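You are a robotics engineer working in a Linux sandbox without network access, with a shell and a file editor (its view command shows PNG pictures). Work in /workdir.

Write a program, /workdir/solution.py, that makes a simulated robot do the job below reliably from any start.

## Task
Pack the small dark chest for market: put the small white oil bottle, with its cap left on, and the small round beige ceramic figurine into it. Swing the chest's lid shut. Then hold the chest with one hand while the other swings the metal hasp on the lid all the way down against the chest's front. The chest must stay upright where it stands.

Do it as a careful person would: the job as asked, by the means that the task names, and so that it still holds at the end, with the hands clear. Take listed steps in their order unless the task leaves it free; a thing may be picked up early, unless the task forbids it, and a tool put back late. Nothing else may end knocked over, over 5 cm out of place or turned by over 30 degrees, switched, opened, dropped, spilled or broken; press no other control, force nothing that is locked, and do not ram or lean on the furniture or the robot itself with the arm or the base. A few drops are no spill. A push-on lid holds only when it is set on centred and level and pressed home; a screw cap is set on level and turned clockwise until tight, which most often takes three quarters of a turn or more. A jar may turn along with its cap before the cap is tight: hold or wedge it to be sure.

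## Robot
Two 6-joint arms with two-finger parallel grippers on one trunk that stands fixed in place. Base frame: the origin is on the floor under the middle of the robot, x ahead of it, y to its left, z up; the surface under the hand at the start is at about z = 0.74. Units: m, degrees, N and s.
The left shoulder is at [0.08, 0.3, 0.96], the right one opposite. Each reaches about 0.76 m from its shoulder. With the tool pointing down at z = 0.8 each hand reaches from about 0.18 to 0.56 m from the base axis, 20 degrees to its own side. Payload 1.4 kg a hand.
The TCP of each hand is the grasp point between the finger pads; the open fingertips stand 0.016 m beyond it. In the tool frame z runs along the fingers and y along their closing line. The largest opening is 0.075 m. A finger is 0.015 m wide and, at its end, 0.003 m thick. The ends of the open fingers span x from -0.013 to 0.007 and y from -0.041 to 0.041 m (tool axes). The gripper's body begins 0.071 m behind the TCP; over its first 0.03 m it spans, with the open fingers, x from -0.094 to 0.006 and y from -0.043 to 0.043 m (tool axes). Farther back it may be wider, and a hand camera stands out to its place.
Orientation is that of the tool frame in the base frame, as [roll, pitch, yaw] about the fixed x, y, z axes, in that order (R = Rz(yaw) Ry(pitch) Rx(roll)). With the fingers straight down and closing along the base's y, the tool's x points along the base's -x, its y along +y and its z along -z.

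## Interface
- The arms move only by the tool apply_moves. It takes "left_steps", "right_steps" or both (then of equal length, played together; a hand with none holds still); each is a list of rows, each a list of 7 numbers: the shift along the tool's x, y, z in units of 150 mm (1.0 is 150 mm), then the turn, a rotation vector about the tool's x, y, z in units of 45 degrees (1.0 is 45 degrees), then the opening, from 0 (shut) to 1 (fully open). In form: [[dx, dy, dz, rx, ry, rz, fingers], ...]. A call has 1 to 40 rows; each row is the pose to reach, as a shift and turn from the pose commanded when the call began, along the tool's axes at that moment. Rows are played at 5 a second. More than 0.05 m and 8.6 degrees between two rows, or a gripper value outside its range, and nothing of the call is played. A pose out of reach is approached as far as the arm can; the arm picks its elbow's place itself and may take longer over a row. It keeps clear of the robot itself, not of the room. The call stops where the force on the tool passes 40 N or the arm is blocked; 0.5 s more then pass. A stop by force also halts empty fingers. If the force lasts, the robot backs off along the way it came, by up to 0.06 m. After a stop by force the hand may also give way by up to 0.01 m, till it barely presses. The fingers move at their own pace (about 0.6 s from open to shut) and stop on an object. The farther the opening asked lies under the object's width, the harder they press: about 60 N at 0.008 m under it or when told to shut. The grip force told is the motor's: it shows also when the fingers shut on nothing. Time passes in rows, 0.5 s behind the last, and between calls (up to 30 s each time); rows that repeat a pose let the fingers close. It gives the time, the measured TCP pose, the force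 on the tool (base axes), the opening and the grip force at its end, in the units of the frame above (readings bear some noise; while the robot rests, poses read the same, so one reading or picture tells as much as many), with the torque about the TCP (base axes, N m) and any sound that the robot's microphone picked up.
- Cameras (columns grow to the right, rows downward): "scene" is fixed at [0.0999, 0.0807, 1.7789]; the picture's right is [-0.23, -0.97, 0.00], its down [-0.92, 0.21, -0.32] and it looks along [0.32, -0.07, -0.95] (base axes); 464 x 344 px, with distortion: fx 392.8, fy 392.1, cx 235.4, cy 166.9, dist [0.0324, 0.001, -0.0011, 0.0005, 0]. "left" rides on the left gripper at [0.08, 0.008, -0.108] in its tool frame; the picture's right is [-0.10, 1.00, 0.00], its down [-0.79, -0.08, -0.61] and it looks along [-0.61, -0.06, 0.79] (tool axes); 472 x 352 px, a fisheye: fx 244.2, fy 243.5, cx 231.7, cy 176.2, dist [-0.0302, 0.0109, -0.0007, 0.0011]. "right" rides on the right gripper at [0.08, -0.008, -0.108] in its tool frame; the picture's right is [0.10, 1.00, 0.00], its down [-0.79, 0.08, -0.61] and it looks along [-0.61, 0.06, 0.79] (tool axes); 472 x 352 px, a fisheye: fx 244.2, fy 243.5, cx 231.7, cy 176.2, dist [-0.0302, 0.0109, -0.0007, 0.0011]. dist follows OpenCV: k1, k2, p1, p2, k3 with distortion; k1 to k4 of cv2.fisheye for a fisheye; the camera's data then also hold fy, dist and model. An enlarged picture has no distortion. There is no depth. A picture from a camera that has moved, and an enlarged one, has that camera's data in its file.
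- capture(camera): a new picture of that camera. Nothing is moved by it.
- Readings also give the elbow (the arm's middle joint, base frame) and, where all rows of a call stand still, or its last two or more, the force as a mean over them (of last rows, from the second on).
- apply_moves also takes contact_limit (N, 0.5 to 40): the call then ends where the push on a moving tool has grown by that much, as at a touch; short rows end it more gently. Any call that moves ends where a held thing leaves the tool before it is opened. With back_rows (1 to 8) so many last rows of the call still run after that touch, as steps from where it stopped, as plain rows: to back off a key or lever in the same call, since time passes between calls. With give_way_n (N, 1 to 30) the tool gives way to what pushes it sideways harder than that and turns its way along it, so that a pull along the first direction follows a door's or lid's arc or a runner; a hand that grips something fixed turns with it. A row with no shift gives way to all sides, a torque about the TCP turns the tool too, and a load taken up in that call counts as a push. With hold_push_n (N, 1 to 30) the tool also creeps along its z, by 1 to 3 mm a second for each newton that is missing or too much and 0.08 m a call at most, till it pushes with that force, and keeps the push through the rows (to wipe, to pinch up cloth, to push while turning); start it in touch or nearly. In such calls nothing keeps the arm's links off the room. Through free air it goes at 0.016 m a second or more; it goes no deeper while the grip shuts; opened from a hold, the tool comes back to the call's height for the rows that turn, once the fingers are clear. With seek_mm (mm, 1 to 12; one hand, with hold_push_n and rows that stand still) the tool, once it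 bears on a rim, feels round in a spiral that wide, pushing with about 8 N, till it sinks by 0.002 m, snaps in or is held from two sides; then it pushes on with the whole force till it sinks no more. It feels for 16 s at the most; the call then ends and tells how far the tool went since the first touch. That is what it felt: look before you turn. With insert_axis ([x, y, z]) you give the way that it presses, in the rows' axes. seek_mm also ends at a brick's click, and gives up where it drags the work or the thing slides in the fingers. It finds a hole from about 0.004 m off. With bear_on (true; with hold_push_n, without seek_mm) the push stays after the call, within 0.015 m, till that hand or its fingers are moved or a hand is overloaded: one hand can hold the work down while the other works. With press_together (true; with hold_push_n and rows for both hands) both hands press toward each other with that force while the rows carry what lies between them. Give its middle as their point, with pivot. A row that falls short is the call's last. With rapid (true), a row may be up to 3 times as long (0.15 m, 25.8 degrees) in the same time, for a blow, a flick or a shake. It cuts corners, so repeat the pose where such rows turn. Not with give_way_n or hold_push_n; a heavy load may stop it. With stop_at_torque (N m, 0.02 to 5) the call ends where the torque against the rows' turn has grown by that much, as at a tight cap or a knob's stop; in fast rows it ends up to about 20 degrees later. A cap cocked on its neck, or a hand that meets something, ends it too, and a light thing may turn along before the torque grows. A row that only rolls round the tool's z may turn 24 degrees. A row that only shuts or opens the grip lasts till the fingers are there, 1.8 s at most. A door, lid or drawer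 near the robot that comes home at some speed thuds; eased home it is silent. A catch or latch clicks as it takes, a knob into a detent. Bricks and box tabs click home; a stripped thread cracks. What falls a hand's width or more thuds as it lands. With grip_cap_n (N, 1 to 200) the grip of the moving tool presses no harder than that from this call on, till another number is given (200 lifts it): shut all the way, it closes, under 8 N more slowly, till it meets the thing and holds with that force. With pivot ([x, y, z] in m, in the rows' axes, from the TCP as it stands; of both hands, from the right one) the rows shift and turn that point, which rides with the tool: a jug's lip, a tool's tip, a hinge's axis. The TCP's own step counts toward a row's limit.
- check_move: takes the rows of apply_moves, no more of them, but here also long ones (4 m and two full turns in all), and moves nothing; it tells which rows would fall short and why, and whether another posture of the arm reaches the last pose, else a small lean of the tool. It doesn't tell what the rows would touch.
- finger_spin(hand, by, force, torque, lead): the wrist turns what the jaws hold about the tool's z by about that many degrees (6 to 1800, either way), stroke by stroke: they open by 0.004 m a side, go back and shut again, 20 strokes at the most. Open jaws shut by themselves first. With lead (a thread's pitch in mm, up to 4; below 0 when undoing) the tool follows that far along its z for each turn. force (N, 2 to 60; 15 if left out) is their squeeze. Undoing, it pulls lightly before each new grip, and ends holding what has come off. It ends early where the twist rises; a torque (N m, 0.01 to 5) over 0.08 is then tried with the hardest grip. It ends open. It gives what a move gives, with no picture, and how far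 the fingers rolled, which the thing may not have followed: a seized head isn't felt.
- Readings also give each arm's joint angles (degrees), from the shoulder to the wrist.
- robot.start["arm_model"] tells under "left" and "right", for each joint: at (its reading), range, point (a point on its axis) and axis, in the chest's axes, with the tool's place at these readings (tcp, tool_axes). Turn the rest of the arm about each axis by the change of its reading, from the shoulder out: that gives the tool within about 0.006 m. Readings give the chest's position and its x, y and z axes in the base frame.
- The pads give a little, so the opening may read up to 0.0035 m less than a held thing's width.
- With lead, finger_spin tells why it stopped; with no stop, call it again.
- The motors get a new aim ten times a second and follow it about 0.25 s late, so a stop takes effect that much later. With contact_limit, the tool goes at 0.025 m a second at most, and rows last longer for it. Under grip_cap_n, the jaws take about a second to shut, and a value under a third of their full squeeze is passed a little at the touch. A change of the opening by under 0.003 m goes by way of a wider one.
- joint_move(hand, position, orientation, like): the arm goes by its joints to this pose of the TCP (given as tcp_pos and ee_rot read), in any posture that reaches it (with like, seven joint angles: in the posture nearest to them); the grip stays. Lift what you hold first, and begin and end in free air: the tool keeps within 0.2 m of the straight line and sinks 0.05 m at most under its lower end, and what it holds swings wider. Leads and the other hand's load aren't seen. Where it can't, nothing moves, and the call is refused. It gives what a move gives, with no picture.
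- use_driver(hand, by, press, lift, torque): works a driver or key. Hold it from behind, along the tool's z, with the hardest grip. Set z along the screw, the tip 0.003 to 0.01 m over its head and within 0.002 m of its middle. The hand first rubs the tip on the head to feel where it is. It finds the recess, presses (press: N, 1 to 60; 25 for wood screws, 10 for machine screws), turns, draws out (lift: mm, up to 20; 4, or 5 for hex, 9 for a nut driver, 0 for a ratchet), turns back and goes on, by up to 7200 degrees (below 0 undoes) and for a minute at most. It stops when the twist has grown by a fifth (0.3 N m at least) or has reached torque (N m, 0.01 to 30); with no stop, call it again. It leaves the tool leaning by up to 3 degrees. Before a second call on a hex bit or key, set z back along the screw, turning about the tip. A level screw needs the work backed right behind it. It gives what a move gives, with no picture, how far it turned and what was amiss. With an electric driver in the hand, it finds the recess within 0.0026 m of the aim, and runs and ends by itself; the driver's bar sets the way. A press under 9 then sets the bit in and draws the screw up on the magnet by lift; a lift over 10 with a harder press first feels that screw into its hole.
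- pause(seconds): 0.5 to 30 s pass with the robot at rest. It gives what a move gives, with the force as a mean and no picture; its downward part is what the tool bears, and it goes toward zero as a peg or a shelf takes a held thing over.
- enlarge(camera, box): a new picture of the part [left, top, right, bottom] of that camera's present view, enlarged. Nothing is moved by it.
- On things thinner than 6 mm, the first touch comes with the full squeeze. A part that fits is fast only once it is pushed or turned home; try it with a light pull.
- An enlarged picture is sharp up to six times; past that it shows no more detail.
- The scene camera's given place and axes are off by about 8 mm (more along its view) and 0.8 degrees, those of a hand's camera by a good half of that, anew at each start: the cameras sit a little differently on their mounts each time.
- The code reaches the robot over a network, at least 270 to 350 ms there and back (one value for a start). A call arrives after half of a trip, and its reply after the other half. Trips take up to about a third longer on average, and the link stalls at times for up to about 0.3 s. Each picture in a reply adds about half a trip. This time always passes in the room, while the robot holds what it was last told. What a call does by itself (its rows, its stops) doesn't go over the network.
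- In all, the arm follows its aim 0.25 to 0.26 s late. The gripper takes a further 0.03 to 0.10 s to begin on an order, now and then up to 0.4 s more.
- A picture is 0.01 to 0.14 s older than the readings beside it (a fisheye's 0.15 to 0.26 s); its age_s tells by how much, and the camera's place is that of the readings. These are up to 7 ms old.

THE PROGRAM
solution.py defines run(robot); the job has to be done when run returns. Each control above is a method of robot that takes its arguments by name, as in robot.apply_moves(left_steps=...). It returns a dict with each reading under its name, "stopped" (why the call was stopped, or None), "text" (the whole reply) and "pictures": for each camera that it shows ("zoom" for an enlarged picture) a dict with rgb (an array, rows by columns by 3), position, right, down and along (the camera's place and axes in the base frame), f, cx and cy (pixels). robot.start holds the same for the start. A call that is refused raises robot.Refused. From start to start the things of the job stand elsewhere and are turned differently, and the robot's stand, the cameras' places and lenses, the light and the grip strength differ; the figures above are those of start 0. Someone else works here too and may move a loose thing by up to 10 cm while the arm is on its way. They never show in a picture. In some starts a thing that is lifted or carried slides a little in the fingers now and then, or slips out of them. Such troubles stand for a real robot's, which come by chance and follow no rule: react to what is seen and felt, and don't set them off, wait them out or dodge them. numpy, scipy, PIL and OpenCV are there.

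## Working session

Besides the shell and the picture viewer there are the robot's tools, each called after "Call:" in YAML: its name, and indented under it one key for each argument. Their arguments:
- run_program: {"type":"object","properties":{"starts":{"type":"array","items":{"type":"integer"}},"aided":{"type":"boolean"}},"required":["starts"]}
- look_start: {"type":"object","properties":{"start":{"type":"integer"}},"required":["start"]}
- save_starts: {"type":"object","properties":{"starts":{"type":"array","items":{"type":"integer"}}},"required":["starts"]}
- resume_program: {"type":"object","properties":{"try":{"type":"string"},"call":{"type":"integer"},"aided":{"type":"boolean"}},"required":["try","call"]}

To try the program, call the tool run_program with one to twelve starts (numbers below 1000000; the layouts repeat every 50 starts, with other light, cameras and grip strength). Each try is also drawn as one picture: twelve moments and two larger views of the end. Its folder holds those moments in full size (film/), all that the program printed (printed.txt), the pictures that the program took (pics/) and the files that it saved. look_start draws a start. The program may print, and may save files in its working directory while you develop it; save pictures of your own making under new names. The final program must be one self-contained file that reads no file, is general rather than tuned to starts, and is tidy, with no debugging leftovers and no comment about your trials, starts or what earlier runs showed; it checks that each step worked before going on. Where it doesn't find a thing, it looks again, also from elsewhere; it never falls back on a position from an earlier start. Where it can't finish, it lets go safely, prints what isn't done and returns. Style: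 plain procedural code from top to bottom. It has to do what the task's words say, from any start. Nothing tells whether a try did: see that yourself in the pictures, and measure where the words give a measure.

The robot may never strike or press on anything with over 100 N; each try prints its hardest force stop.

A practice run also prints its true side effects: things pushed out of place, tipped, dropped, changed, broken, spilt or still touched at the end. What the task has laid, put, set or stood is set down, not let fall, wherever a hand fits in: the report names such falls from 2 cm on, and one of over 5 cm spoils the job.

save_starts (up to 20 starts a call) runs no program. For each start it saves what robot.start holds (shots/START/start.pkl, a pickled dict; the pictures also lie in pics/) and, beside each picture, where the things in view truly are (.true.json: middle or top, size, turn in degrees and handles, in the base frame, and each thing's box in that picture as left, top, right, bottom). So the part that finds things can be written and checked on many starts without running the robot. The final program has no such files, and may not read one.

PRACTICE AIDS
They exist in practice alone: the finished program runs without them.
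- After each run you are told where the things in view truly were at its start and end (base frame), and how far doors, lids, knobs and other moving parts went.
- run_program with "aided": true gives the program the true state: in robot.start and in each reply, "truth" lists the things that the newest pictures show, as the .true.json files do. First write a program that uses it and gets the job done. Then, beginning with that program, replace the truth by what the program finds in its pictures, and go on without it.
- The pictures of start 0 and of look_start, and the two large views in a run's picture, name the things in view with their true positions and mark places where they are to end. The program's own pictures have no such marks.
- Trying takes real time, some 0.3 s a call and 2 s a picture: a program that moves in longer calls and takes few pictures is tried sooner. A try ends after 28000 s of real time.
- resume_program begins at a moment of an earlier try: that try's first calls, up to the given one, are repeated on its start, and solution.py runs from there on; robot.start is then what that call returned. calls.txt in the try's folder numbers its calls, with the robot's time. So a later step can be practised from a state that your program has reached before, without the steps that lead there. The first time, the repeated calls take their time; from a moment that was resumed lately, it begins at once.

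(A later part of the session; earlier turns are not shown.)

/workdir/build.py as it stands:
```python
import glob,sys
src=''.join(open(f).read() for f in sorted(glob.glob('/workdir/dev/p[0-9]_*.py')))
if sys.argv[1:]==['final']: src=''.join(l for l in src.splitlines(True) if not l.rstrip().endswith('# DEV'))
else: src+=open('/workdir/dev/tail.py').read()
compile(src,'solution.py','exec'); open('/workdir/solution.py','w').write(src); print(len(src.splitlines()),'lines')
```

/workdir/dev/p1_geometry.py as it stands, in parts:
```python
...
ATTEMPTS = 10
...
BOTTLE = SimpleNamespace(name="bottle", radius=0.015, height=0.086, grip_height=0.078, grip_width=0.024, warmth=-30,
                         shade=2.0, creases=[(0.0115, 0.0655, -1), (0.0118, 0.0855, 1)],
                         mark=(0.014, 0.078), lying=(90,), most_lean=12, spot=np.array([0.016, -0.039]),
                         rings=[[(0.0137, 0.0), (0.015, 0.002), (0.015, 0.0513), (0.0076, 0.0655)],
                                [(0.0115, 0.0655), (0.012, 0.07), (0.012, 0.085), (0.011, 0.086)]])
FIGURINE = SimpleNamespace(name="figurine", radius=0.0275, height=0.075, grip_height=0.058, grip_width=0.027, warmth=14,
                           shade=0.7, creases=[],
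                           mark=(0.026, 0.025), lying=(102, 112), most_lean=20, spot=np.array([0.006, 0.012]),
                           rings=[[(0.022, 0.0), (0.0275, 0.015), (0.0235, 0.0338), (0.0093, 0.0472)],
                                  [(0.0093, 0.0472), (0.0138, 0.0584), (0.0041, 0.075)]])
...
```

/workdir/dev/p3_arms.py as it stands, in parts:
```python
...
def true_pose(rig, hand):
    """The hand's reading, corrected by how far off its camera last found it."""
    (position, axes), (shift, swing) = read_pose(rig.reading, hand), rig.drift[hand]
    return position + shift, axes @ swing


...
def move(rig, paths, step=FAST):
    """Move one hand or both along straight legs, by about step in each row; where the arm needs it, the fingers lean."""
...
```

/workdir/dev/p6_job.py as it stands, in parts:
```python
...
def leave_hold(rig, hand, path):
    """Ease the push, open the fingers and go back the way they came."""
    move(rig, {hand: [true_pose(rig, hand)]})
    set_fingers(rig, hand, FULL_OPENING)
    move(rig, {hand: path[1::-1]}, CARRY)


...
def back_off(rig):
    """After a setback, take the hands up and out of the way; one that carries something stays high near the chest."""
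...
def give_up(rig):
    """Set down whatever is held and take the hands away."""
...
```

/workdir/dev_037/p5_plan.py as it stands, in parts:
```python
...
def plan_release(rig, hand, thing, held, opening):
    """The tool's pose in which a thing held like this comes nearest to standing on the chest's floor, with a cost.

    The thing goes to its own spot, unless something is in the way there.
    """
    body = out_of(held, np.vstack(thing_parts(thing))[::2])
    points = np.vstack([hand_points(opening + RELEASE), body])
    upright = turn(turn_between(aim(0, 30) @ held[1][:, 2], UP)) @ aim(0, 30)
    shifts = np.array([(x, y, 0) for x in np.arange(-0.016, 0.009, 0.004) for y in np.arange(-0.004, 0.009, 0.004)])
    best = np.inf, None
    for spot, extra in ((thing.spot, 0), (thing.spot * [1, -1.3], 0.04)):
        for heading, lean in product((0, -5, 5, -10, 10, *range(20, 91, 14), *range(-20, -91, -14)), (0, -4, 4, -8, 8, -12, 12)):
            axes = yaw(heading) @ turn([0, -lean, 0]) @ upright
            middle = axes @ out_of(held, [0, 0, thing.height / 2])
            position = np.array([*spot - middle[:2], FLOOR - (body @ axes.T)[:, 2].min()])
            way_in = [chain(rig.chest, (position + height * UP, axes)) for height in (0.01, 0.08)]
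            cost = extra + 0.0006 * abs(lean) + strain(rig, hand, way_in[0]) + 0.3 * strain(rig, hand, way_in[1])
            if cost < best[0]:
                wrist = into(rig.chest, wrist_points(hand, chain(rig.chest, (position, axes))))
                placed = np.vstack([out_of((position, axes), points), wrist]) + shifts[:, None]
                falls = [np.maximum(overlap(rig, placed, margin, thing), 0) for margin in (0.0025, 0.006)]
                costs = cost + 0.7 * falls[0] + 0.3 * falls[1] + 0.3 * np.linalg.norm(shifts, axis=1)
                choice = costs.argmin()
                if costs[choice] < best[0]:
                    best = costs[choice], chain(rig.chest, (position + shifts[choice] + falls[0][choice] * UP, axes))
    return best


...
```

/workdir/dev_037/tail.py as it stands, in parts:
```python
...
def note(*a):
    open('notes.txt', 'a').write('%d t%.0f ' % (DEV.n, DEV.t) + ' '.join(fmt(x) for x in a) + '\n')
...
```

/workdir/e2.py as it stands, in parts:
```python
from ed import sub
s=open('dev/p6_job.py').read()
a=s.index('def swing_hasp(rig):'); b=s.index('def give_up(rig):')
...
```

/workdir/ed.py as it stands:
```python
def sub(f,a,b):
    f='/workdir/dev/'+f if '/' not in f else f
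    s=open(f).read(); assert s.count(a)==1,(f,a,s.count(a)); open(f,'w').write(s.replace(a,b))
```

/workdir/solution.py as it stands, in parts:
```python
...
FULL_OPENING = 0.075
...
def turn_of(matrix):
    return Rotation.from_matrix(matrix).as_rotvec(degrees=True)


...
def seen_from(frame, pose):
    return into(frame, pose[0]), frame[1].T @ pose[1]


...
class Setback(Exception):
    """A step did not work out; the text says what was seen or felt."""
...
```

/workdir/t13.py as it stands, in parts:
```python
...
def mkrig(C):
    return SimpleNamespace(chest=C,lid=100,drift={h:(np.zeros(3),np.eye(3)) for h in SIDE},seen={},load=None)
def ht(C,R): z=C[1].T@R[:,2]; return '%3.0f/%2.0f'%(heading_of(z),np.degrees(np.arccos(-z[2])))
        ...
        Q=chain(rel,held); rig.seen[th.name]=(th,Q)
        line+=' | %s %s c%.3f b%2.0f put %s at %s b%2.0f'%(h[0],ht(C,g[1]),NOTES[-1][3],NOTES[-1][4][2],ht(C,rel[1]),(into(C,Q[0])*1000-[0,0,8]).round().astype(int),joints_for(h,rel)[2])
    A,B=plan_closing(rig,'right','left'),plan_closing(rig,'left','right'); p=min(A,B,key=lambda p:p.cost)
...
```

```bash
cd /workdir && sed -i 's/seen={},load=None)/seen={},load=None,misses={"left":0,"right":0})/; s/(into(C,Q\[0\])\*1000-\[0,0,8\]).round().astype(int),joints_for(h,rel)\[2\])/str((into(C,Q[0])*1000-[0,0,8]).round().astype(int))+" L%.0f"%np.degrees(np.arccos(min(1,Q[1][2,2]))),joints_for(h,rel)[2])/' t13.py && python3 t13.py 0 6 8 12 29 31 34 37 | cut -c1-150; cat > e3.py <<'EOF'
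from ed import sub
sub('p5_plan.py','cost = extra + 0.0006 * abs(lean) + strain','cost = extra + 0.0006 * abs(lean) + 0.02 * (lean / thing.most_lean) ** 4 + strain')
sub('p6_job.py','''    """Ease the push, open the fingers and go back the way they came."""
    move(rig, {hand: [true_pose(rig, hand)]})
''','''    """Open the fingers and go back the way they came."""
''')
EOF
python3 e3.py; echo;  python3 t13.py 0 6 8 12 29 31 34 37 | cut -c1-150
```

```text
 0 [0.43 0.1 ] | l -26/35 c0.013 b65 put -76/43 at [ 13 -41   3] L8 b93 | l -29/30 c0.019 b127 put   0/30 at [ 2 16 10] L0 b100 | l 0.082 0.075  65/70
 6 [0.44 0.03] | r  75/40 c0.015 b121 put  90/28 at [  0 -40   2] L12 b81 | l  24/40 c0.037 b57 put   5/36 at [ 7 20 15] L4 b94 | l 0.154 0.025  65/70
 8 [0.41 0.14] | l  -8/35 c0.015 b94 put -76/43 at [ 13 -41   3] L8 b101 | l  39/30 c0.019 b126 put   0/30 at [ 2 16 10] L0 b111 | l 0.112 0.089  65/7
12 [ 0.52 -0.09] | r   5/45 c0.015 b118 put -20/45 at [ 20 -31   9] L0 b80 | r  48/50 c0.021 b46 put   0/38 at [ 2 16 12] L12 b76 | r 0.019 0.022 -65/
29 [0.47 0.18] | l -38/35 c0.013 b94 put -76/43 at [ 13 -41   4] L8 b88 | l  18/30 c0.017 b92 put   0/30 at [ 2 16 10] L0 b99 | r 0.040 0.054 -65/70 -
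31 [0.58 0.05] | l -26/45 c0.019 b43 put -20/45 at [ 20 -31   9] L0 b58 | l -20/40 c0.019 b119 put   0/36 at [ 7 16 13] L4 b51 | r 0.032 0.036 -55/80 
34 [0.47 0.06] | l -48/35 c0.013 b67 put -76/43 at [ 13 -41   3] L8 b81 | l  -2/30 c0.017 b98 put   0/30 at [ 2 16 10] L0 b84 | r 0.033 0.035 -65/70 -
37 [0.58 0.  ] | r  15/50 c0.024 b104 put -20/50 at [ 20 -31  17] L0 b43 | l  -4/55 c0.029 b120 put   0/43 at [ 6 16 20] L12 b48 | r 0.031 0.031 -45/8

 0 [0.43 0.1 ] | l -26/40 c0.015 b73 put -76/44 at [ 13 -38   6] L4 b93 | l -29/30 c0.019 b127 put   0/30 at [ 2 16 10] L0 b100 | l 0.082 0.075  65/70
 6 [0.44 0.03] | r  75/35 c0.021 b116 put  90/27 at [  0 -37   1] L8 b80 | l  24/40 c0.025 b57 put   5/36 at [ 7 20 15] L4 b94 | l 0.154 0.025  65/70 
 8 [0.41 0.14] | l -38/25 c0.016 b85 put -90/21 at [  0 -28   3] L4 b86 | l  54/40 c0.021 b132 put  -0/36 at [ 7 16 13] L4 b115 | l 0.112 0.089  65/70
12 [ 0.52 -0.09] | r   5/45 c0.015 b118 put -20/45 at [ 20 -31   9] L0 b80 | r  48/50 c0.024 b46 put   0/38 at [ 2 16 12] L12 b76 | r 0.019 0.022 -65/
29 [0.47 0.18] | l -38/40 c0.014 b100 put -76/44 at [ 13 -38   6] L4 b88 | l  18/35 c0.017 b98 put   0/35 at [10 16 12] L0 b103 | r 0.040 0.054 -65/70
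31 [0.58 0.05] | l -26/45 c0.019 b43 put -20/45 at [ 20 -31   9] L0 b58 | l -20/40 c0.019 b119 put   0/36 at [ 7 16 13] L4 b51 | r 0.032 0.036 -55/80 
34 [0.47 0.06] | l -48/35 c0.014 b67 put -76/35 at [  8 -31   4] L0 b73 | l  -2/40 c0.019 b110 put   0/32 at [-3 16 12] L8 b86 | r 0.033 0.035 -65/70 
37 [0.58 0.  ] | r  15/50 c0.024 b104 put -20/50 at [ 20 -31  17] L0 b43 | l  -4/50 c0.030 b116 put   0/42 at [ 5 16 21] L8 b48 | r 0.031 0.031 -45/80
```

```bash
cd /workdir && python3 sm.py 036 | grep -A22 start39 | cut -c1-200; grep -n "STOP\|TRUTH.*fig" runs/036_start39/notes.txt | cut -c1-170 | tail -32
```

```text
036_start39 Not done: packing the figurine, shutting moved1 rel [12 -31 7] -75 43.5 z1/t1 
   !57  packing the figurine the figurine is no longer where it was seen
   
   !74  packing the figurine a move ended early: stopped in row 10 (left hand): the held thing left the tool; the commanded pose is now the measured one
   
   !98  packing the figurine the figurine is no longer where it was seen
   
   !121  packing the figurine the figurine is no longer where it was seen
   
   !144  packing the figurine the figurine is no longer where it was seen
   
   !168  packing the figurine the figurine is no longer where it was seen
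   
   !192  packing the figurine the figurine is no longer where it was seen
   
   !231  packing the figurine the figurine is no longer where it was seen
   
   !255  packing the figurine the figurine is no longer where it was seen
   
   !279  packing the figurine the figurine is no longer where it was seen
  
1:0 t0       TRUTH chest [534.0 50.0 740.0] yaw 0.0 tilt 0 bottle [-40.0 -170.0 41.0] tilt 0 fig [-86.0 195.0 37.0] tilt 0 lid 100.0 hasp 120.0
56:42 t82       TRUTH chest [533.0 50.0 740.0] yaw 0.0 tilt 0 bottle [12.0 -33.0 48.0] tilt 0 fig [-85.0 195.0 37.0] tilt 0
69:54 t117       TRUTH fig [-142.0 253.0 37.0] tilt 0
85:71 t156       TRUTH fig [-142.0 252.0 38.0] tilt 0
87:72 t158       TRUTH fig [-149.0 252.0 62.0] tilt 1
90:74 t163 STOP stopped in row 10 (left hand): the held thing left the tool; the commanded pose is now the measured one
91:74 t163       TRUTH fig [-49.0 288.0 20.0] tilt 112
```

```bash
cd /workdir && cat >> dev/tail.py <<'EOF'
def finish(rig, first, retry=True):
    steps = [("packing the bottle", pack, (BOTTLE,)), ("packing the figurine", pack, (FIGURINE,)), ("shutting the lid", shut_lid, ()), ("swinging the hasp down", swing_hasp, ())]
    for name, step, arguments in steps[first:]:
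        note('=====', name)
        for attempt in range(ATTEMPTS):
            try:
                if attempt or retry: retry = False; back_off(rig)
                step(rig, *arguments)
                break
            except (Setback, rig.robot.Refused) as setback:
                print(f"{name}: {setback}"); note('!!!!!', name, str(setback))
        else:
            give_up(rig); print('Not done'); return
    print('Done.')
EOF
python3 mkresume.py runs/036_start39 74 none "rig.seen['bottle']=(BOTTLE,chain(rig.chest,(np.array([0.012,-0.033,0.007]),np.eye(3)))); finish(rig,1)"
```

```text
1363 lines
```

Call:
resume_program:
  try: "036_start39"
  call: 74
  aided: true

```text
start 39: the program ran to its end; ended at 443 s after 119 calls; force stops 0; side effects: none; picture: runs/040_start39/film.png
truly, at the start (base frame, m): cream hen figurine middle [0.448, 0.245, 0.777], turned 124.0 degrees; small dark chest middle [0.528, 0.05, 0.807], turned -90.0 degrees; small oil bottle middle [0.494, -0.12, 0.781], turned -90.0 degrees; chest lid middle [0.612, 0.05, 0.922], turned to 100.0 degrees (shut 0.0, open 100.0); chest hasp middle [0.634, 0.05, 1.0], turned to 120.0 degrees (shut 0.0, open 120.0); lid middle [0.494, -0.12, 0.818], turned -90.0 degrees; wire bow middle [0.648, 0.35, 0.75], turned -90.0 degrees; marker pen middle [0.692, -0.22, 0.749], turned -82.0 degrees; kitchen scale middle [0.44, -0.685, 0.749], turned -90.0 degrees; top wax paper sheet middle [0.714, -0.543, 0.741]; middle wax paper sheet middle [0.713, -0.545, 0.741]; bottom wax paper sheet middle [0.712, -0.547, 0.74]
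truly, at the end (base frame, m): small dark chest middle [0.527, 0.049, 0.807], turned -89.0 degrees; chest lid middle [0.532, 0.049, 0.896], turned to -0.0 degrees (shut 0.0, open 100.0); chest hasp middle [0.477, 0.048, 0.854], turned to -0.0 degrees (shut 0.0, open 120.0); kitchen scale tare button middle [0.364, -0.74, 0.759], slid to -0.0 (shut 0.0, open 0.002); kitchen scale middle [0.44, -0.685, 0.749], turned -90.0 degrees
truly, parts that move: chest lid turns from 0 (shut) to 100 (open) degrees: 100 at the start, -0 to 100 on the way, -0 at the end; chest hasp turns from 0 (shut) to 120 (open) degrees: 120 at the start, -0 to 120 on the way, -0 at the end; opened carton front flap turns from 0 (shut) to 150 (open) degrees: -0 at the start, -0 to -0 on the way, -0 at the end; opened carton left flap turns from 0 (shut) to 150 (open) degrees: -0 at the start, -0 to -0 on the way, -0 at the end; kitchen scale tare button slides from 0 (shut) to 2 (open) mm: -0 at the start, -0 to -0 on the way, -0 at the end; opened carton right flap turns from 0 (shut) to 150 (open) degrees: -0 at the start, -0 to -0 on the way, -0 at the end; opened carton torn flap turns from 0 (shut) to 150 (open) degrees: -0 at the start, -0 to -0 on the way, -0 at the end; opened carton back flap turns from 0 (shut) to 150 (open) degrees: -0 at the start, -0 to -0 on the way, -0 at the end
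Done.
```

```bash
cd /workdir && python3 build.py; sed -n '1,/shutting/p' runs/040_start39/notes.txt | grep -v "lids\|sight chest" | cut -c1-170
```

```text
1363 lines
0 t160 STOP stopped in row 7 (left hand): the held thing left the tool; the commanded pose is now the measured one
0 t160       TRUTH chest [533.0 50.0 740.0] yaw 0.0 tilt 0 bottle [12.0 -33.0 48.0] tilt 0 fig [-130.0 167.0 22.0] tilt 103 lid 100.0 hasp 120.0
0 t160 ===== packing the figurine
4 t165 scene chest [532.6 56.8 740.0] 0.574 0.957 100
5 t165 sight figurine scene ([579.3 5.5 746.8] [-0.029 0.020 0.999]) 0.257 13.3 inside
6 t165 sight figurine scene ([528.6 59.9 775.4] [0.746 -0.646 -0.162]) 0.255 17.6 inside
8 t165 sight figurine scene ([396.0 261.6 759.5] [0.216 -0.957 -0.195]) 0.649 61 
8 t165 plan grip figurine left 0.0441 [-30.1 40.5 94.1 44.2 22.5 48.5] 56.9 22.6
11 t184 sight figurine left ([392.7 260.8 772.2] [0.219 -0.954 -0.202]) 0.862 85.3 
11 t184 plan grip figurine left 0.0453 [-35.9 50.4 84.8 54.7 38.7 35.9] 66.3 39.8
12 t191 go left [-1.212 0.178 -1.043] 0.363 0
13 t191 sight figurine left ([394.5 259.4 775.5] [0.208 -0.951 -0.228]) 0.835 76 
14 t193 go left [1.850 -1.780 0.312] 0.866 0
15 t193 sight figurine left ([394.8 259.3 775.0] [0.205 -0.952 -0.226]) 0.752 69.2 
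16 t195 go left [0.680 -0.114 -0.113] 0.194 0
17 t199       TRUTH fig [-127.0 168.0 22.0] tilt 102
17 t199 gripped 0.0257 [48.6 -2.2 29.4] [-0.944 -0.021 -0.328]
18 t201       TRUTH fig [-132.0 170.0 45.0] tilt 102
19 t201 sight figurine left ([393.9 262.8 798.5] [0.209 -0.952 -0.223]) 0.826 66 
19 t201 held [0.5 -0.3 2.7] [-0.942 -0.016 -0.335] 0.0257
20 t209       TRUTH fig [-136.0 175.0 70.0] tilt 11
22 t209 sight figurine left ([396.8 235.3 768.0] [-0.038 -0.189 0.981]) 0.846 66 
22 t209 held [0.4 4.2 -0.7] [-0.940 -0.081 -0.331] 0.0256
22 t209 set down 0.011 [400.7 231.0 743.5] [0.006 -0.161 0.987] [8.5 21.8 133.8 -13.8 -54.2 45.8]
23 t213       TRUTH fig [-136.0 172.0 62.0] tilt 9
24 t215       TRUTH fig [-129.0 172.0 66.0] tilt 9
24 t215 go left [1.471 0.098 0.644] 0.458 1
25 t217       TRUTH fig [-134.0 173.0 41.0] tilt 9
26 t218       TRUTH fig [-132.0 173.0 41.0] tilt 9
26 t218 go left [-1.8 0.2 -2.2] 0.408 1
26 t218 letgo figurine
27 t221       TRUTH fig [-133.0 180.0 37.0] tilt 0
31 t230 scene chest [532.5 56.8 740.0] 0.562 0.956 100
32 t230 sight figurine scene ([579.5 5.2 746.9] [-0.056 0.009 0.998]) 0.288 15 inside
33 t230 sight figurine scene ([528.8 60.7 774.9] [0.739 -0.657 -0.150]) 0.246 17 inside
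35 t230 sight figurine scene ([397.5 237.4 740.8] [0.009 0.001 1.000]) 0.814 48.9 
35 t230 plan grip figurine left 0.0182 [-10.5 11.5 133.4 -4.9 -0.0 0.0] -10.5 40
38 t252 sight figurine left ([398.6 238.1 735.4] [0.007 0.014 1.000]) 0.941 66.8 
38 t252 plan grip figurine left 0.0233 [-10.2 11.6 133.2 -4.8 0.0 -0.0] -10.2 40
39 t261 go left [-1.8 -0.3 -2.2] 0.447 0
40 t261 sight figurine left ([396.2 240.0 741.5] [0.018 0.005 1.000]) 0.826 80.9 
41 t263 go left [-2.0 -0.1 -2.2] 0.391 0
42 t263 sight figurine left ([395.4 241.4 742.0] [0.002 0.009 1.000]) 0.805 78.9 
44 t266 go left [0.595 0.305 0.909] 0.352 1
45 t270       TRUTH fig [-133.0 181.0 38.0] tilt 0
45 t270 gripped 0.0253 [35.3 -0.9 49.8] [-0.643 0.009 -0.766]
46 t272       TRUTH fig [-138.0 183.0 63.0] tilt 1
47 t272 sight figurine left ([389.8 242.6 768.0] [0.010 0.005 1.000]) 0.892 70.4 
47 t272 held [-0.339 -0.368 -0.148] [-0.636 0.011 -0.771] 0.0253
48 t280       TRUTH fig [5.0 8.0 205.0] tilt 7
50 t282       TRUTH fig [7.0 15.0 198.0] tilt 5
50 t282 go left [-2.0 -0.1 -0.8] 0.744 0
52 t282 sight figurine left ([537.3 69.0 902.8] [-0.005 0.090 0.996]) 0.901 73.9 
52 t282 held [0.4 -3.7 1.0] [-0.598 0.080 -0.798] 0.0252
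52 t282 release [10.0 16.0 19.3] 6.89 37.1
53 t286       TRUTH fig [10.0 19.0 180.0] tilt 2
54 t287       TRUTH fig [12.0 18.0 184.0] tilt 2
54 t287 go left [-0.688 -0.100 0.993] 0.247 1
55 t287       TRUTH fig [12.0 17.0 184.0] tilt 2
56 t290       TRUTH fig [10.0 16.0 132.0] tilt 2
57 t291       TRUTH fig [12.0 15.0 131.0] tilt 1
57 t291 go left [0.1 -0.2 -2.7] 0.128 1
59 t294       TRUTH fig [9.0 17.0 90.0] tilt 2
60 t295       TRUTH fig [11.0 17.0 89.0] tilt 2
61 t297       TRUTH fig [12.0 18.0 92.0] tilt 1
61 t297 go left [0.738 1.714 -1.904] 0.467 2
63 t299       TRUTH fig [8.0 17.0 61.0] tilt 2
64 t300       TRUTH fig [12.0 15.0 65.0] tilt 2
64 t300 go left [-0.311 0.116 -1.014] 0.393 1
66 t303       TRUTH fig [11.0 16.0 53.0] tilt 1
66 t303 go left [-1.537 -0.403 -0.959] 0.19 0
67 t303 letgo figurine
68 t306       TRUTH fig [9.0 17.0 44.0] tilt 0
72 t316 scene chest [532.5 56.8 740.0] 0.547 0.948 100
73 t316 sight figurine scene ([541.2 73.0 746.7] [0.045 0.008 0.999]) 0.672 24.9 inside
73 t316 ===== shutting the lid
```

```bash
cd /workdir && cat > dev/inject.py <<'EOF'
import os
_play, INJ = play, dict(done=set(), rng=np.random.default_rng(int.from_bytes(os.urandom(4), 'little')))
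def play(rig, commands, **options):
    load = rig.load
    if load and load.hand in commands and len(commands[load.hand]) > 10 and load.thing.name not in INJ['done']:
        INJ['done'].add(load.thing.name)
        if load.thing.name in WHICH:
            hand = load.hand; poses = commands[hand]; k = int(INJ['rng'].integers(3, len(poses) - 3))
            note('INJECT', load.thing.name, k, len(poses))
            had = rig.command[hand]; w = rig.reading[hand + '_opening']
            rows = [[*s / 0.15, *turn_of(a) / 45, 0.0 if i < k else (w + 0.012) / FULL_OPENING] for i, (s, a) in enumerate(seen_from(had, p) for p in poses[:k + 2])]
            rig.reading = rig.robot.apply_moves(**{hand + '_steps': np.array(rows + rows[-1:] * 3).tolist()})
            rig.command[hand] = poses[k + 1]; rig.load = None
            raise Setback('injected slip')
    return _play(rig, commands, **options)
EOF
python3 build.py && cat dev/inject.py >> solution.py && echo "WHICH=('bottle','figurine')" >> solution.py
```

```text
1363 lines
```

Call:
run_program:
  starts: [57,58,60,62,65,70,75,81]
  aided: true

```text
start 57: the program ran to its end; ended at 1437 s after 576 calls; force stops 0; side effects: figure broken; picture: runs/041_start57/film.png
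truly, at the start (base frame, m): cream hen figurine middle [0.448, 0.166, 0.777], turned -45.0 degrees; small dark chest middle [0.442, -0.05, 0.807], turned -90.0 degrees; small oil bottle middle [0.408, -0.22, 0.781], turned -90.0 degrees; chest lid middle [0.526, -0.05, 0.922], turned to 100.0 degrees (shut 0.0, open 100.0); chest hasp middle [0.548, -0.05, 1.0], turned to 120.0 degrees (shut 0.0, open 120.0); lid middle [0.408, -0.22, 0.818], turned -90.0 degrees; marker pen middle [0.606, -0.32, 0.749], turned -82.0 degrees; wire bow middle [0.698, 0.25, 0.75], turned -90.0 degrees; front end fondant slice middle [0.46, 0.685, 0.784], turned -90.0 degrees; second fondant slice middle [0.5, 0.685, 0.784], turned -90.0 degrees; third fondant slice middle [0.54, 0.685, 0.784], turned -90.0 degrees; green plastic board middle [0.54, 0.685, 0.746], turned -90.0 degrees; rear end fondant slice middle [0.58, 0.685, 0.784], turned -90.0 degrees
truly, at the end (base frame, m): cream hen figurine middle [10.15, -14.05, -60.037], turned 132.0 degrees; small dark chest middle [0.442, -0.05, 0.807], turned -90.0 degrees; small oil bottle middle [0.425, 0.427, 0.015], turned -78.0 degrees; chest lid middle [0.526, -0.05, 0.922], turned to 100.0 degrees (shut 0.0, open 100.0); chest hasp middle [0.548, -0.05, 1.0], turned to 120.0 degrees (shut 0.0, open 120.0); front end fondant slice middle [0.46, 0.685, 0.784], turned -90.0 degrees; second fondant slice middle [0.5, 0.685, 0.784], turned -90.0 degrees; third fondant slice middle [0.54, 0.685, 0.784], turned -90.0 degrees; green plastic board middle [0.54, 0.685, 0.746], turned -90.0 degrees; kitchen scale middle [0.49, -0.785, 0.749], turned -90.0 degrees; rear end fondant slice middle [0.58, 0.685, 0.784], turned -90.0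 degrees
truly, parts that move: chest lid turns from 0 (shut) to 100 (open) degrees: 100 at the start, 100 to 100 on the way, 100 at the end; chest hasp turns from 0 (shut) to 120 (open) degrees: 120 at the start, 120 to 120 on the way, 120 at the end; kitchen scale tare button slides from 0 (shut) to 2 (open) mm: -0 at the start, -0 to -0 on the way, -0 at the end
packing the bottle: injected slip
packing the figurine: injected slip
packing the figurine: the figurine is not to be seen
packing the figurine: the figurine is not to be seen
packing the figurine: the figurine is not to be seen
packing the figurine: the figurine is not to be seen
packing the figurine: the figurine is not to be seen
packing the figurine: the figurine is not to be seen
packing the figurine: the figurine is not to be seen
packing the figurine: the figurine is not to be seen
packing the figurine: the figurine is not to be seen
Not done: packing the figurine, shutting the lid, swinging the hasp down

start 58: the program ran to its end; ended at 336 s after 134 calls; force stops 0; side effects: figure broken; vial/cap was dropped, not set down; picture: runs/041_start58/film.png
truly, at the start (base frame, m): cream hen figurine middle [0.372, 0.395, 0.777], turned -140.0 degrees; small dark chest middle [0.404, 0.137, 0.807], turned -97.0 degrees; small oil bottle middle [0.382, -0.019, 0.781], turned -90.0 degrees; chest lid middle [0.488, 0.127, 0.922], turned to 100.0 degrees (shut 0.0, open 100.0); chest hasp middle [0.509, 0.124, 1.0], turned to 120.0 degrees (shut 0.0, open 120.0); wire bow middle [0.598, 0.35, 0.75], turned -90.0 degrees; lid middle [0.382, -0.019, 0.818], turned -90.0 degrees; marker pen middle [0.58, -0.119, 0.749], turned -82.0 degrees; top wax paper sheet middle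 [0.664, -0.543, 0.741]; middle wax paper sheet middle [0.663, -0.545, 0.741]; bottom wax paper sheet middle [0.662, -0.547, 0.74]; kitchen scale middle [0.39, -0.685, 0.749], turned -90.0 degrees
truly, at the end (base frame, m): cream hen figurine middle [10.033, -13.921, -59.982], turned 57.0 degrees; small dark chest middle [0.404, 0.136, 0.807], turned -97.0 degrees; chest lid middle [0.41, 0.136, 0.896], turned to -0.0 degrees (shut 0.0, open 100.0); chest hasp middle [0.355, 0.143, 0.854], turned to -0.0 degrees (shut 0.0, open 120.0); kitchen scale middle [0.39, -0.685, 0.749], turned -90.0 degrees; kitchen scale tare button middle [0.314, -0.74, 0.759], slid to -0.0 (shut 0.0, open 0.002); front end fondant slice middle [0.36, 0.785, 0.784], turned -90.0 degrees; second fondant slice middle [0.4, 0.785, 0.784], turned -90.0 degrees; third fondant slice middle [0.44, 0.785, 0.784], turned -90.0 degrees; wire bow middle [0.598, 0.35, 0.75], turned -90.0 degrees; green plastic board middle [0.44, 0.785, 0.746], turned -90.0 degrees; rear end fondant slice middle [0.48, 0.785, 0.784], turned -90.0 degrees
truly, parts that move: chest lid turns from 0 (shut) to 100 (open) degrees: 100 at the start, -0 to 100 on the way, -0 at the end; chest hasp turns from 0 (shut) to 120 (open) degrees: 120 at the start, -0 to 120 on the way, -0 at the end; opened carton left flap turns from 0 (shut) to 150 (open) degrees: -0 at the start, -0 to -0 on the way, -0 at the end; opened carton front flap turns from 0 (shut) to 150 (open) degrees: -0 at the start, -0 to -0 on the way, -0 at the end; kitchen scale tare button slides from 0 (shut) to 2 (open) mm: -0 at the start, -0 to -0 on the way, -0 at the end
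packing the bottle: injected slip
packing the figurine: injected slip
Done.

start 60: the program ran to its end; ended at 247 s after 93 calls; force stops 0; side effects: vial/cap was dropped, not set down; picture: runs/041_start60/film.png
truly, at the start (base frame, m): cream hen figurine middle [0.394, 0.194, 0.777], turned -7.0 degrees; small dark chest middle [0.505, 0.045, 0.807], turned -78.0 degrees; small oil bottle middle [0.482, -0.083, 0.781], turned -90.0 degrees; chest lid middle [0.588, 0.062, 0.922], turned to 100.0 degrees (shut 0.0, open 100.0); chest hasp middle [0.609, 0.066, 1.0], turned to 120.0 degrees (shut 0.0, open 120.0); lid middle [0.482, -0.083, 0.818], turned -90.0 degrees; wire bow middle [0.698, 0.25, 0.75], turned -90.0 degrees; marker pen middle [0.68, -0.183, 0.749], turned -82.0 degrees; front end fondant slice middle [0.46, 0.685, 0.784], turned -90.0 degrees; second fondant slice middle [0.5, 0.685, 0.784], turned -90.0 degrees; third fondant slice middle [0.54, 0.685, 0.784], turned -90.0 degrees; green plastic board middle [0.54, 0.685, 0.746], turned -90.0 degrees; rear end fondant slice middle [0.58, 0.685, 0.784], turned -90.0 degrees
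truly, at the end (base frame, m): small dark chest middle [0.508, 0.045, 0.807], turned -80.0 degrees; chest lid middle [0.514, 0.046, 0.896], turned to -0.0 degrees (shut 0.0, open 100.0); chest hasp middle [0.459, 0.036, 0.854], turned to -0.0 degrees (shut 0.0, open 120.0); front end fondant slice middle [0.46, 0.685, 0.784], turned -90.0 degrees; second fondant slice middle [0.5, 0.685, 0.784], turned -90.0 degrees; third fondant slice middle [0.54, 0.685, 0.784], turned -90.0 degrees; green plastic board middle [0.54, 0.685, 0.746], turned -90.0 degrees; kitchen scale middle [0.49, -0.785, 0.749], turned -90.0 degrees; rear end fondant slice middle [0.58, 0.685, 0.784], turned -90.0 degrees
truly, parts that move: chest lid turns from 0 (shut) to 100 (open) degrees: 100 at the start, -0 to 100 on the way, -0 at the end; chest hasp turns from 0 (shut) to 120 (open) degrees: 120 at the start, -0 to 120 on the way, -0 at the end; taped carton front flap turns from 0 (shut) to 150 (open) degrees: -0 at the start, -0 to -0 on the way, -0 at the end
packing the bottle: injected slip
packing the figurine: injected slip
Done.

start 62: the program ran to its end; ended at 570 s after 244 calls; force stops 0; side effects: vial/cap was dropped, not set down; picture: runs/041_start62/film.png
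truly, at the start (base frame, m): cream hen figurine middle [0.499, 0.188, 0.777], turned 166.0 degrees; small dark chest middle [0.516, -0.09, 0.807], turned -90.0 degrees; small oil bottle middle [0.482, -0.26, 0.781], turned -90.0 degrees; chest lid middle [0.6, -0.09, 0.922], turned to 100.0 degrees (shut 0.0, open 100.0); chest hasp middle [0.622, -0.09, 1.0], turned to 120.0 degrees (shut 0.0, open 120.0); lid middle [0.482, -0.26, 0.818], turned -90.0 degrees; wire bow middle [0.698, 0.25, 0.75], turned -90.0 degrees; marker pen middle [0.68, -0.36, 0.749], turned -82.0 degrees; front end fondant slice middle [0.46, 0.685, 0.784], turned -90.0 degrees; second fondant slice middle [0.5, 0.685, 0.784], turned -90.0 degrees; third fondant slice middle [0.54, 0.685, 0.784], turned -90.0 degrees; green plastic board middle [0.54, 0.685, 0.746], turned -90.0 degrees; rear end fondant slice middle [0.58, 0.685, 0.784], turned -90.0 degrees
truly, at the end (base frame, m): small dark chest middle [0.516, -0.091, 0.807], turned -91.0 degrees; chest lid middle [0.522, -0.091, 0.896], turned to -0.0 degrees (shut 0.0, open 100.0); chest hasp middle [0.466, -0.09, 0.854], turned to -0.0 degrees (shut 0.0, open 120.0); front end fondant slice middle [0.46, 0.685, 0.784], turned -90.0 degrees; second fondant slice middle [0.5, 0.685, 0.784], turned -90.0 degrees; third fondant slice middle [0.54, 0.685, 0.784], turned -90.0 degrees; green plastic board middle [0.54, 0.685, 0.746], turned -90.0 degrees; kitchen scale middle [0.49, -0.785, 0.749], turned -90.0 degrees; rear end fondant slice middle [0.58, 0.685, 0.784], turned -90.0 degrees
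truly, parts that move: chest lid turns from 0 (shut) to 100 (open) degrees: 100 at the start, -0 to 100 on the way, -0 at the end; chest hasp turns from 0 (shut) to 120 (open) degrees: 120 at the start, -0 to 120 on the way, -0 at the end; kitchen scale tare button slides from 0 (shut) to 2 (open) mm: -0 at the start, -0 to -0 on the way, -0 at the end; opened carton front flap turns from 0 (shut) to 150 (open) degrees: -0 at the start, -0 to -0 on the way, -0 at the end; opened carton left flap turns from 0 (shut) to 150 (open) degrees: -0 at the start, -0 to -0 on the way, -0 at the end; opened carton right flap turns from 0 (shut) to 150 (open) degrees: -0 at the start, -0 to -0 on the way, -0 at the end
packing the bottle: injected slip
packing the figurine: injected slip
packing the figurine: a move ended early: the right hand does not reach that far
packing the figurine: a move ended early: the right hand does not reach that far
Done.

start 65: the program ran to its end; ended at 282 s after 100 calls; force stops 0; side effects: none; picture: runs/041_start65/film.png
truly, at the start (base frame, m): cream hen figurine middle [0.377, 0.411, 0.777], turned -121.0 degrees; small dark chest middle [0.416, 0.159, 0.807], turned -90.0 degrees; small oil bottle middle [0.382, -0.011, 0.781], turned -90.0 degrees; chest lid middle [0.5, 0.159, 0.922], turned to 100.0 degrees (shut 0.0, open 100.0); chest hasp middle [0.522, 0.159, 1.0], turned to 120.0 degrees (shut 0.0, open 120.0); wire bow middle [0.598, 0.3, 0.75], turned -90.0 degrees; marker pen middle [0.58, -0.111, 0.749], turned -82.0 degrees; lid middle [0.382, -0.011, 0.818], turned -90.0 degrees; top wax paper sheet middle [0.664, -0.593, 0.741]; middle wax paper sheet middle [0.663, -0.595, 0.741];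 bottom wax paper sheet middle [0.662, -0.597, 0.74]; second fondant slice middle [0.4, 0.735, 0.784], turned -90.0 degrees; front end fondant slice middle [0.36, 0.735, 0.784], turned -90.0 degrees; opened carton front flap middle [0.838, -0.283, 0.985], turned to -0.0 degrees (shut 0.0, open 150.0); third fondant slice middle [0.44, 0.735, 0.784], turned -90.0 degrees
truly, at the end (base frame, m): small dark chest middle [0.412, 0.16, 0.807], turned -89.0 degrees; chest lid middle [0.418, 0.16, 0.896], turned to -0.0 degrees (shut 0.0, open 100.0); chest hasp middle [0.363, 0.159, 0.854], turned to -0.0 degrees (shut 0.0, open 120.0); green plastic board middle [0.44, 0.735, 0.746], turned -90.0 degrees; kitchen scale middle [0.39, -0.735, 0.749], turned -90.0 degrees
truly, parts that move: chest lid turns from 0 (shut) to 100 (open) degrees: 100 at the start, -0 to 100 on the way, -0 at the end; chest hasp turns from 0 (shut) to 120 (open) degrees: 120 at the start, -0 to 120 on the way, -0 at the end; opened carton front flap turns from 0 (shut) to 150 (open) degrees: -0 at the start, -0 to -0 on the way, -0 at the end; taped carton front flap turns from 0 (shut) to 150 (open) degrees: -0 at the start, -0 to -0 on the way, -0 at the end; taped carton left flap turns from 0 (shut) to 150 (open) degrees: -0 at the start, -0 to -0 on the way, -0 at the end; taped carton right flap turns from 0 (shut) to 150 (open) degrees: -0 at the start, -0 to -0 on the way, -0 at the end
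packing the bottle: injected slip
packing the figurine: injected slip
Done.

start 70: the program ran to its end; ended at 430 s after 185 calls; force stops 0; side effects: vial/cap was dropped, not set down; picture: runs/041_start70/film.png
truly, at the start (base frame, m): cream hen figurine middle [0.411, 0.357, 0.777], turned -27.0 degrees; small dark chest middle [0.519, 0.158, 0.807], turned -90.0 degrees; small oil bottle middle [0.482, -0.054, 0.781], turned -90.0 degrees; chest lid middle [0.603, 0.159, 0.922], turned to 100.0 degrees (shut 0.0, open 100.0); chest hasp middle [0.625, 0.159, 1.0], turned to 120.0 degrees (shut 0.0, open 120.0); lid middle [0.482, -0.054, 0.818], turned -90.0 degrees; wire bow middle [0.698, 0.35, 0.75], turned -90.0 degrees; marker pen middle [0.68, -0.154, 0.749], turned -82.0 degrees; kitchen scale middle [0.49, -0.685, 0.749], turned -90.0 degrees
truly, at the end (base frame, m): small dark chest middle [0.517, 0.158, 0.807], turned -89.0 degrees; chest lid middle [0.523, 0.158, 0.896], turned to -0.0 degrees (shut 0.0, open 100.0); chest hasp middle [0.468, 0.157, 0.854], turned to -0.0 degrees (shut 0.0, open 120.0); front end fondant slice middle [0.46, 0.785, 0.784], turned -90.0 degrees; kitchen scale middle [0.49, -0.685, 0.749], turned -90.0 degrees; second fondant slice middle [0.5, 0.785, 0.784], turned -90.0 degrees
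truly, parts that move: chest lid turns from 0 (shut) to 100 (open) degrees: 100 at the start, -0 to 100 on the way, -0 at the end; chest hasp turns from 0 (shut) to 120 (open) degrees: 120 at the start, -0 to 120 on the way, -0 at the end; kitchen scale tare button slides from 0 (shut) to 2 (open) mm: -0 at the start, -0 to -0 on the way, -0 at the end; taped carton front flap turns from 0 (shut) to 150 (open) degrees: -0 at the start, -0 to -0 on the way, -0 at the end; taped carton right flap turns from 0 (shut) to 150 (open) degrees: -0 at the start, -0 to -0 on the way, -0 at the end; taped carton left flap turns from 0 (shut) to 150 (open) degrees: -0 at the start, -0 to -0 on the way, -0 at the end
packing the bottle: injected slip
packing the figurine: injected slip
Done.

start 75: the program ran to its end; ended at 633 s after 265 calls; force stops 0; side effects: vial/cap was dropped, not set down; picture: runs/041_start75/film.png
truly, at the start (base frame, m): cream hen figurine middle [0.482, 0.36, 0.777], turned -51.0 degrees; small dark chest middle [0.468, 0.204, 0.807], turned -94.0 degrees; small oil bottle middle [0.432, 0.025, 0.781], turned -90.0 degrees; chest lid middle [0.552, 0.199, 0.922], turned to 100.0 degrees (shut 0.0, open 100.0); chest hasp middle [0.574, 0.198, 1.0], turned to 120.0 degrees (shut 0.0, open 120.0); wire bow middle [0.648, 0.35, 0.75], turned -90.0 degrees; lid middle [0.432, 0.025, 0.818], turned -90.0 degrees; marker pen middle [0.63, -0.075, 0.749], turned -82.0 degrees; kitchen scale middle [0.44, -0.685, 0.749], turned -90.0 degrees; top wax paper sheet middle [0.714, -0.543, 0.741]; middle wax paper sheet middle [0.713, -0.545, 0.741]; bottom wax paper sheet middle [0.712, -0.547, 0.74]
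truly, at the end (base frame, m): small dark chest middle [0.465, 0.205, 0.807], turned -95.0 degrees; chest lid middle [0.471, 0.205, 0.896], turned to -0.0 degrees (shut 0.0, open 100.0); chest hasp middle [0.416, 0.21, 0.854], turned to -0.0 degrees (shut 0.0, open 120.0); kitchen scale middle [0.44, -0.685, 0.749], turned -90.0 degrees; front end fondant slice middle [0.41, 0.785, 0.784], turned -90.0 degrees; second fondant slice middle [0.45, 0.785, 0.784], turned -90.0 degrees; third fondant slice middle [0.49, 0.785, 0.784], turned -90.0 degrees; green plastic board middle [0.49, 0.785, 0.746], turned -90.0 degrees
truly, parts that move: chest lid turns from 0 (shut) to 100 (open) degrees: 100 at the start, -0 to 100 on the way, -0 at the end; chest hasp turns from 0 (shut) to 120 (open) degrees: 120 at the start, -0 to 120 on the way, -0 at the end; kitchen scale tare button slides from 0 (shut) to 2 (open) mm: -0 at the start, -0 to -0 on the way, -0 at the end; taped carton front flap turns from 0 (shut) to 150 (open) degrees: -0 at the start, -0 to -0 on the way, -0 at the end; taped carton right flap turns from 0 (shut) to 150 (open) degrees: -0 at the start, -0 to -0 on the way, -0 at the end; taped carton left flap turns from 0 (shut) to 150 (open) degrees: -0 at the start, -0 to -0 on the way, -0 at the end
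packing the bottle: injected slip
packing the figurine: injected slip
packing the figurine: the figurine is no longer where it was seen
Done.

start 81: the program ran to its end; ended at 309 s after 119 calls; force stops 0; side effects: figure broken; vial/cap was dropped, not set down; picture: runs/041_start81/film.png
truly, at the start (base frame, m): cream hen figurine middle [0.439, 0.163, 0.777], turned -111.0 degrees; small dark chest middle [0.572, 0.05, 0.807], turned -90.0 degrees; small oil bottle middle [0.538, -0.12, 0.781], turned -90.0 degrees; chest lid middle [0.656, 0.05, 0.922], turned to 100.0 degrees (shut 0.0, open 100.0); chest hasp middle [0.678, 0.05, 1.0], turned to 120.0 degrees (shut 0.0, open 120.0); lid middle [0.538, -0.12, 0.818], turned -90.0 degrees; wire bow middle [0.698, 0.35, 0.75], turned -90.0 degrees; marker pen middle [0.736, -0.22, 0.749], turned -82.0 degrees; kitchen scale middle [0.49, -0.685, 0.749], turned -90.0 degrees
truly, at the end (base frame, m): cream hen figurine middle [10.116, -13.94, -59.986], turned -112.0 degrees; small dark chest middle [0.572, 0.051, 0.807], turned -90.0 degrees; chest lid middle [0.578, 0.051, 0.896], turned to -0.0 degrees (shut 0.0, open 100.0); chest hasp middle [0.523, 0.051, 0.854], turned to -0.0 degrees (shut 0.0, open 120.0); kitchen scale middle [0.49, -0.685, 0.749], turned -90.0 degrees; front end fondant slice middle [0.46, 0.785, 0.784], turned -90.0 degrees; second fondant slice middle [0.5, 0.785, 0.784], turned -90.0 degrees; third fondant slice middle [0.54, 0.785, 0.784], turned -90.0 degrees
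truly, parts that move: chest lid turns from 0 (shut) to 100 (open) degrees: 100 at the start, -0 to 100 on the way, -0 at the end; chest hasp turns from 0 (shut) to 120 (open) degrees: 120 at the start, -0 to 120 on the way, -0 at the end; kitchen scale tare button slides from 0 (shut) to 2 (open) mm: -0 at the start, -0 to -0 on the way, -0 at the end; opened carton front flap turns from 0 (shut) to 150 (open) degrees: -0 at the start, -0 to -0 on the way, -0 at the end; opened carton left flap turns from 0 (shut) to 150 (open) degrees: -0 at the start, -0 to -0 on the way, -0 at the end; taped carton front flap turns from 0 (shut) to 150 (open) degrees: -0 at the start, -0 to -0 on the way, -0 at the end; taped carton right flap turns from 0 (shut) to 150 (open) degrees: -0 at the start, -0 to -0 on the way, -0 at the end; taped carton left flap turns from 0 (shut) to 150 (open) degrees: -0 at the start, -0 to -0 on the way, -0 at the end
packing the bottle: injected slip
packing the figurine: injected slip
Done.
```

```bash
cd /workdir && for s in 57 58 81; do echo == $s; grep -A14 INJECT runs/041_start$s/notes.txt | grep -v "lids\|scene chest" | cut -c1-170 | head -24; done; grep -h "inside" runs/0[34]*/notes.txt | awk '{print $4, $5, $(NF-2), $(NF-1)}' | awk '$3>0.38' | sort -k1,1 -k3,3n | awk '{printf "%s%s:%s/%s ", substr($1,1,1), substr($2,1,1), $3, $4}'
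```

```text
== 57
21 t47 INJECT bottle 26 34
22 t56 SOUND heard: thud, thud, thud
22 t56       TRUTH bottle [-111.0 581.0 -717.0] tilt 83
22 t56 !!!!! packing the bottle injected slip
23 t57       TRUTH bottle [-27.0 493.0 -725.0] tilt 90
24 t65       TRUTH bottle [-23.0 477.0 -725.0] tilt 90
27 t66 sight bottle scene ([480.1 -32.2 746.8] [0.015 -0.050 0.999]) 0.313 24.1 inside
28 t66 sight bottle scene ([508.6 -87.4 758.4] [-0.092 0.993 0.076]) 0.415 45.6 inside
30 t66 sight bottle scene ([653.5 222.6 755.7] [-0.035 0.999 0.005]) 0.39 42.2 
31 t66 sight bottle scene ([658.0 288.4 746.6] [-0.051 -0.999 -0.008]) 0.307 33.1 
32 t66 sight bottle scene ([362.8 103.5 741.6] [-0.045 0.999 0.002]) 0.399 43.1 
33 t66 sight bottle scene ([605.1 -296.9 734.1] [0.191 -0.982 0.001]) 0.366 39.5 
34 t66 sight bottle scene ([628.4 -87.2 761.8] [-0.213 0.977 0.005]) 0.274 30.7 
--
90 t219 INJECT figurine 14 26
91 t225 SOUND heard: crash, thud
91 t225       TRUTH fig [9702.0 -14000.0 -60777.0] tilt 179
91 t225 !!!!! packing the figurine injected slip
96 t234 sight figurine scene ([462.6 -43.0 747.1] [-0.014 0.011 1.000]) 0.171 8.9 inside
97 t234 sight figurine scene ([450.3 -47.7 777.3] [0.492 0.843 -0.216]) 0.176 14.6 inside
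99 t234 sight figurine scene ([236.9 143.8 769.1] [0.036 0.927 -0.374]) 0.178 16 
100 t234 sight figurine scene ([217.0 40.1 780.5] [-0.055 0.978 -0.202]) 0.195 19.1 
101 t234 sight figurine scene ([560.2 13.4 775.9] [0.481 0.793 -0.374]) 0.203 18.2 
102 t234 sight figurine scene ([546.7 -72.4 768.7] [0.917 -0.344 -0.205]) 0.192 19 
== 58
22 t50 INJECT bottle 9 23
23 t55 SOUND heard: thud
23 t55       TRUTH bottle [-9.9 -156.6 41.0] tilt 0
23 t55 !!!!! packing the bottle injected slip
28 t64 sight bottle scene ([432.0 188.1 747.1] [-0.048 -0.038 0.998]) 0.275 20.9 inside
29 t64 sight bottle scene ([447.2 177.7 758.8] [-0.970 0.230 0.079]) 0.342 33.5 inside
31 t64 sight bottle scene ([354.8 -5.3 748.4] [-0.008 0.006 1.000]) 0.836 56.9 
31 t64 plan grip bottle left 0.0157 [-46.0 28.1 94.4 32.5 0.0 -0.0] -46 25
33 t86 sight chest left [1.9 2.4 -1.6] [-0.665 -0.438 -1.289] 0.841 56.4
34 t86 sight bottle left ([357.6 -1.7 738.8] [0.015 -0.009 1.000]) 0.637 59.8 
34 t86 plan grip bottle left 0.0206 [-45.4 28.4 93.9 32.7 0.0 0.0] -45.4 25
35 t94 go left [0.239 0.753 -1.054] 0.17 0
36 t94 sight bottle left ([357.5 -1.2 740.4] [0.017 -0.017 1.000]) 0.646 65.9 
--
77 t180 INJECT figurine 9 28
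78 t185 SOUND heard: crash, thud
78 t185       TRUTH fig [11264.5 -12779.7 -60722.0] tilt 62
78 t185 !!!!! packing the figurine injected slip
83 t191 sight figurine scene ([393.9 148.3 747.2] [-0.003 0.014 1.000]) 0.218 11.8 inside
84 t191 sight figurine scene ([400.6 195.9 777.9] [-0.115 -0.975 -0.190]) 0.255 21.7 inside
87 t202 sight chest left [-8.1 -3.1 7.0] [2.8 0.3 -0.4] 0.935 251
88 t202 sight figurine left ([392.0 103.7 747.3] [0.035 0.023 0.999]) 0.254 8.87 inside
89 t202 sight figurine left ([383.1 98.5 778.4] [0.822 -0.523 -0.228]) 0.485 19.9 inside
90 t211 ===== shutting the lid
== 81
23 t47 INJECT bottle 17 22
24 t54 SOUND heard: thud
24 t54       TRUTH bottle [-10.0 12.0 22.0] tilt 90
24 t54 !!!!! packing the bottle injected slip
29 t62 sight bottle scene ([586.8 78.7 747.0] [0.022 -0.016 1.000]) 0.396 20.6 inside
30 t62 sight bottle scene ([608.9 57.1 768.4] [0.067 -0.995 -0.075]) 0.396 44 inside
32 t62 sight bottle scene ([663.7 303.0 749.1] [-0.023 1.000 0.001]) 0.371 40 
33 t62 sight bottle scene ([663.5 363.7 751.5] [-0.043 -0.999 -0.015]) 0.324 35 
34 t62 sight bottle scene ([759.6 -223.8 738.3] [-0.038 -0.999 -0.003]) 0.287 31.9 
35 t62 sight bottle scene ([550.4 -22.7 752.3] [-0.006 -0.003 1.000]) 0.588 45.3 
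35 t62 ===== packing the figurine
--
49 t110 INJECT figurine 7 22
50 t114 SOUND heard: crash, thud
50 t114       TRUTH fig [9538.0 -13990.0 -60726.0] tilt 68
50 t114 !!!!! packing the figurine injected slip
55 t122 sight figurine scene ([597.7 36.4 747.0] [0.004 -0.001 1.000]) 0.148 5.78 inside
56 t122 sight figurine scene ([626.4 91.4 774.8] [0.219 -0.967 -0.126]) 0.197 18.7 inside
58 t122 sight figurine scene ([727.5 21.5 772.8] [-0.243 -0.894 -0.377]) 0.194 18.8 
60 t136 sight chest left [2.9 -2.3 2.2] [0.510 0.286 0.376] 0.812 227
61 t136 sight figurine left ([638.6 -21.2 747.5] [-0.004 -0.000 1.000]) 0.0846 4.65 inside
62 t136 sight figurine left ([623.4 -34.8 777.3] [0.548 0.811 -0.203]) 0.12 4.55 inside
66 t152 sight chest right [7.9 -13.4 8.7] [-0.0 -3.4 -4.0] 0.914 234
67 t152 sight figurine right ([639.1 80.4 747.5] [-0.018 0.028 0.999]) 0.122 6.36 inside
bs:0.381/31.6 bs:0.382/37.4 bs:0.389/24.9 bs:0.396/20.6 bs:0.396/44 bs:0.399/29.1 bs:0.415/45.6 bs:0.433/48 bs:0.438/48.7 bs:0.45/50.4 bs:0.472/51.9 bs:0.503/34.2 bl:0.518/46.6 br:0.518/55.9 bs:0.547/33.4 bs:0.607/34 bs:0.611/48.9 bl:0.686/42.5 bl:0.69/58 bs:0.694/57.6 bs:0.724/54.3 bs:0.746/53 bs:0.746/59.7 bs:0.747/56 bs:0.753/53.5 bs:0.766/60.5 bs:0.774/41 bs:0.775/64.3 bs:0.783/47 bs:0.783/52.5 bs:0.785/53.4 bs:0.798/39.9 bs:0.8/64.8 bs:0.807/59.7 bs:0.809/46.9 bs:0.809/55 bs:0.82/38.5 bs:0.822/47.7 bs:0.833/57.5 bs:0.836/43.5 bs:0.846/65.2 bs:0.983/57 fs:0.39/24.2 fl:0.393/27.9 fl:0.397/28.2 fr:0.399/35.5 fl:0.402/18.1 fr:0.405/6.88 fs:0.406/28 fl:0.407/18.3 fl:0.408/29 fl:0.41/29.1 fl:0.413/29.3 fl:0.414/29.4 fl:0.415/28.7 fl:0.417/29.2 fl:0.434/19.5 fs:0.439/21.1 fs:0.478/25.8 fl:0.485/19.9 fl:0.515/30.4 fl:0.551/9.91 fs:0.59/29.5 fr:0.598/12.6 fr:0.615/13.5 fs:0.617/23.4 fr:0.626/12.5 fs:0.626/37.6 fl:0.631/11.4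 fs:0.635/24.1 fr:0.667/14 fs:0.672/24.9 fl:0.678/12.9 fs:0.693/28.4 fs:0.702/33 fs:0.706/29 fs:0.707/33.9 fs:0.718/28 fs:0.725/34.8 fs:0.73/43.8 fl:0.731/12.4 fs:0.732/43.9 fs:0.744/32 fs:0.75/31.5 fs:0.769/46.1 fs:0.774/46.4 fs:0.782/25.8 fs:0.783/25.1 fs:0.788/37.1 fs:0.794/42.9 fs:0.797/47 fs:0.82/39.4 fs:0.835/38.4 fs:0.844/47.2 fr:0.862/21.6 fs:0.888/35.5 fs:0.903/28 fs:0.935/31.8 
```

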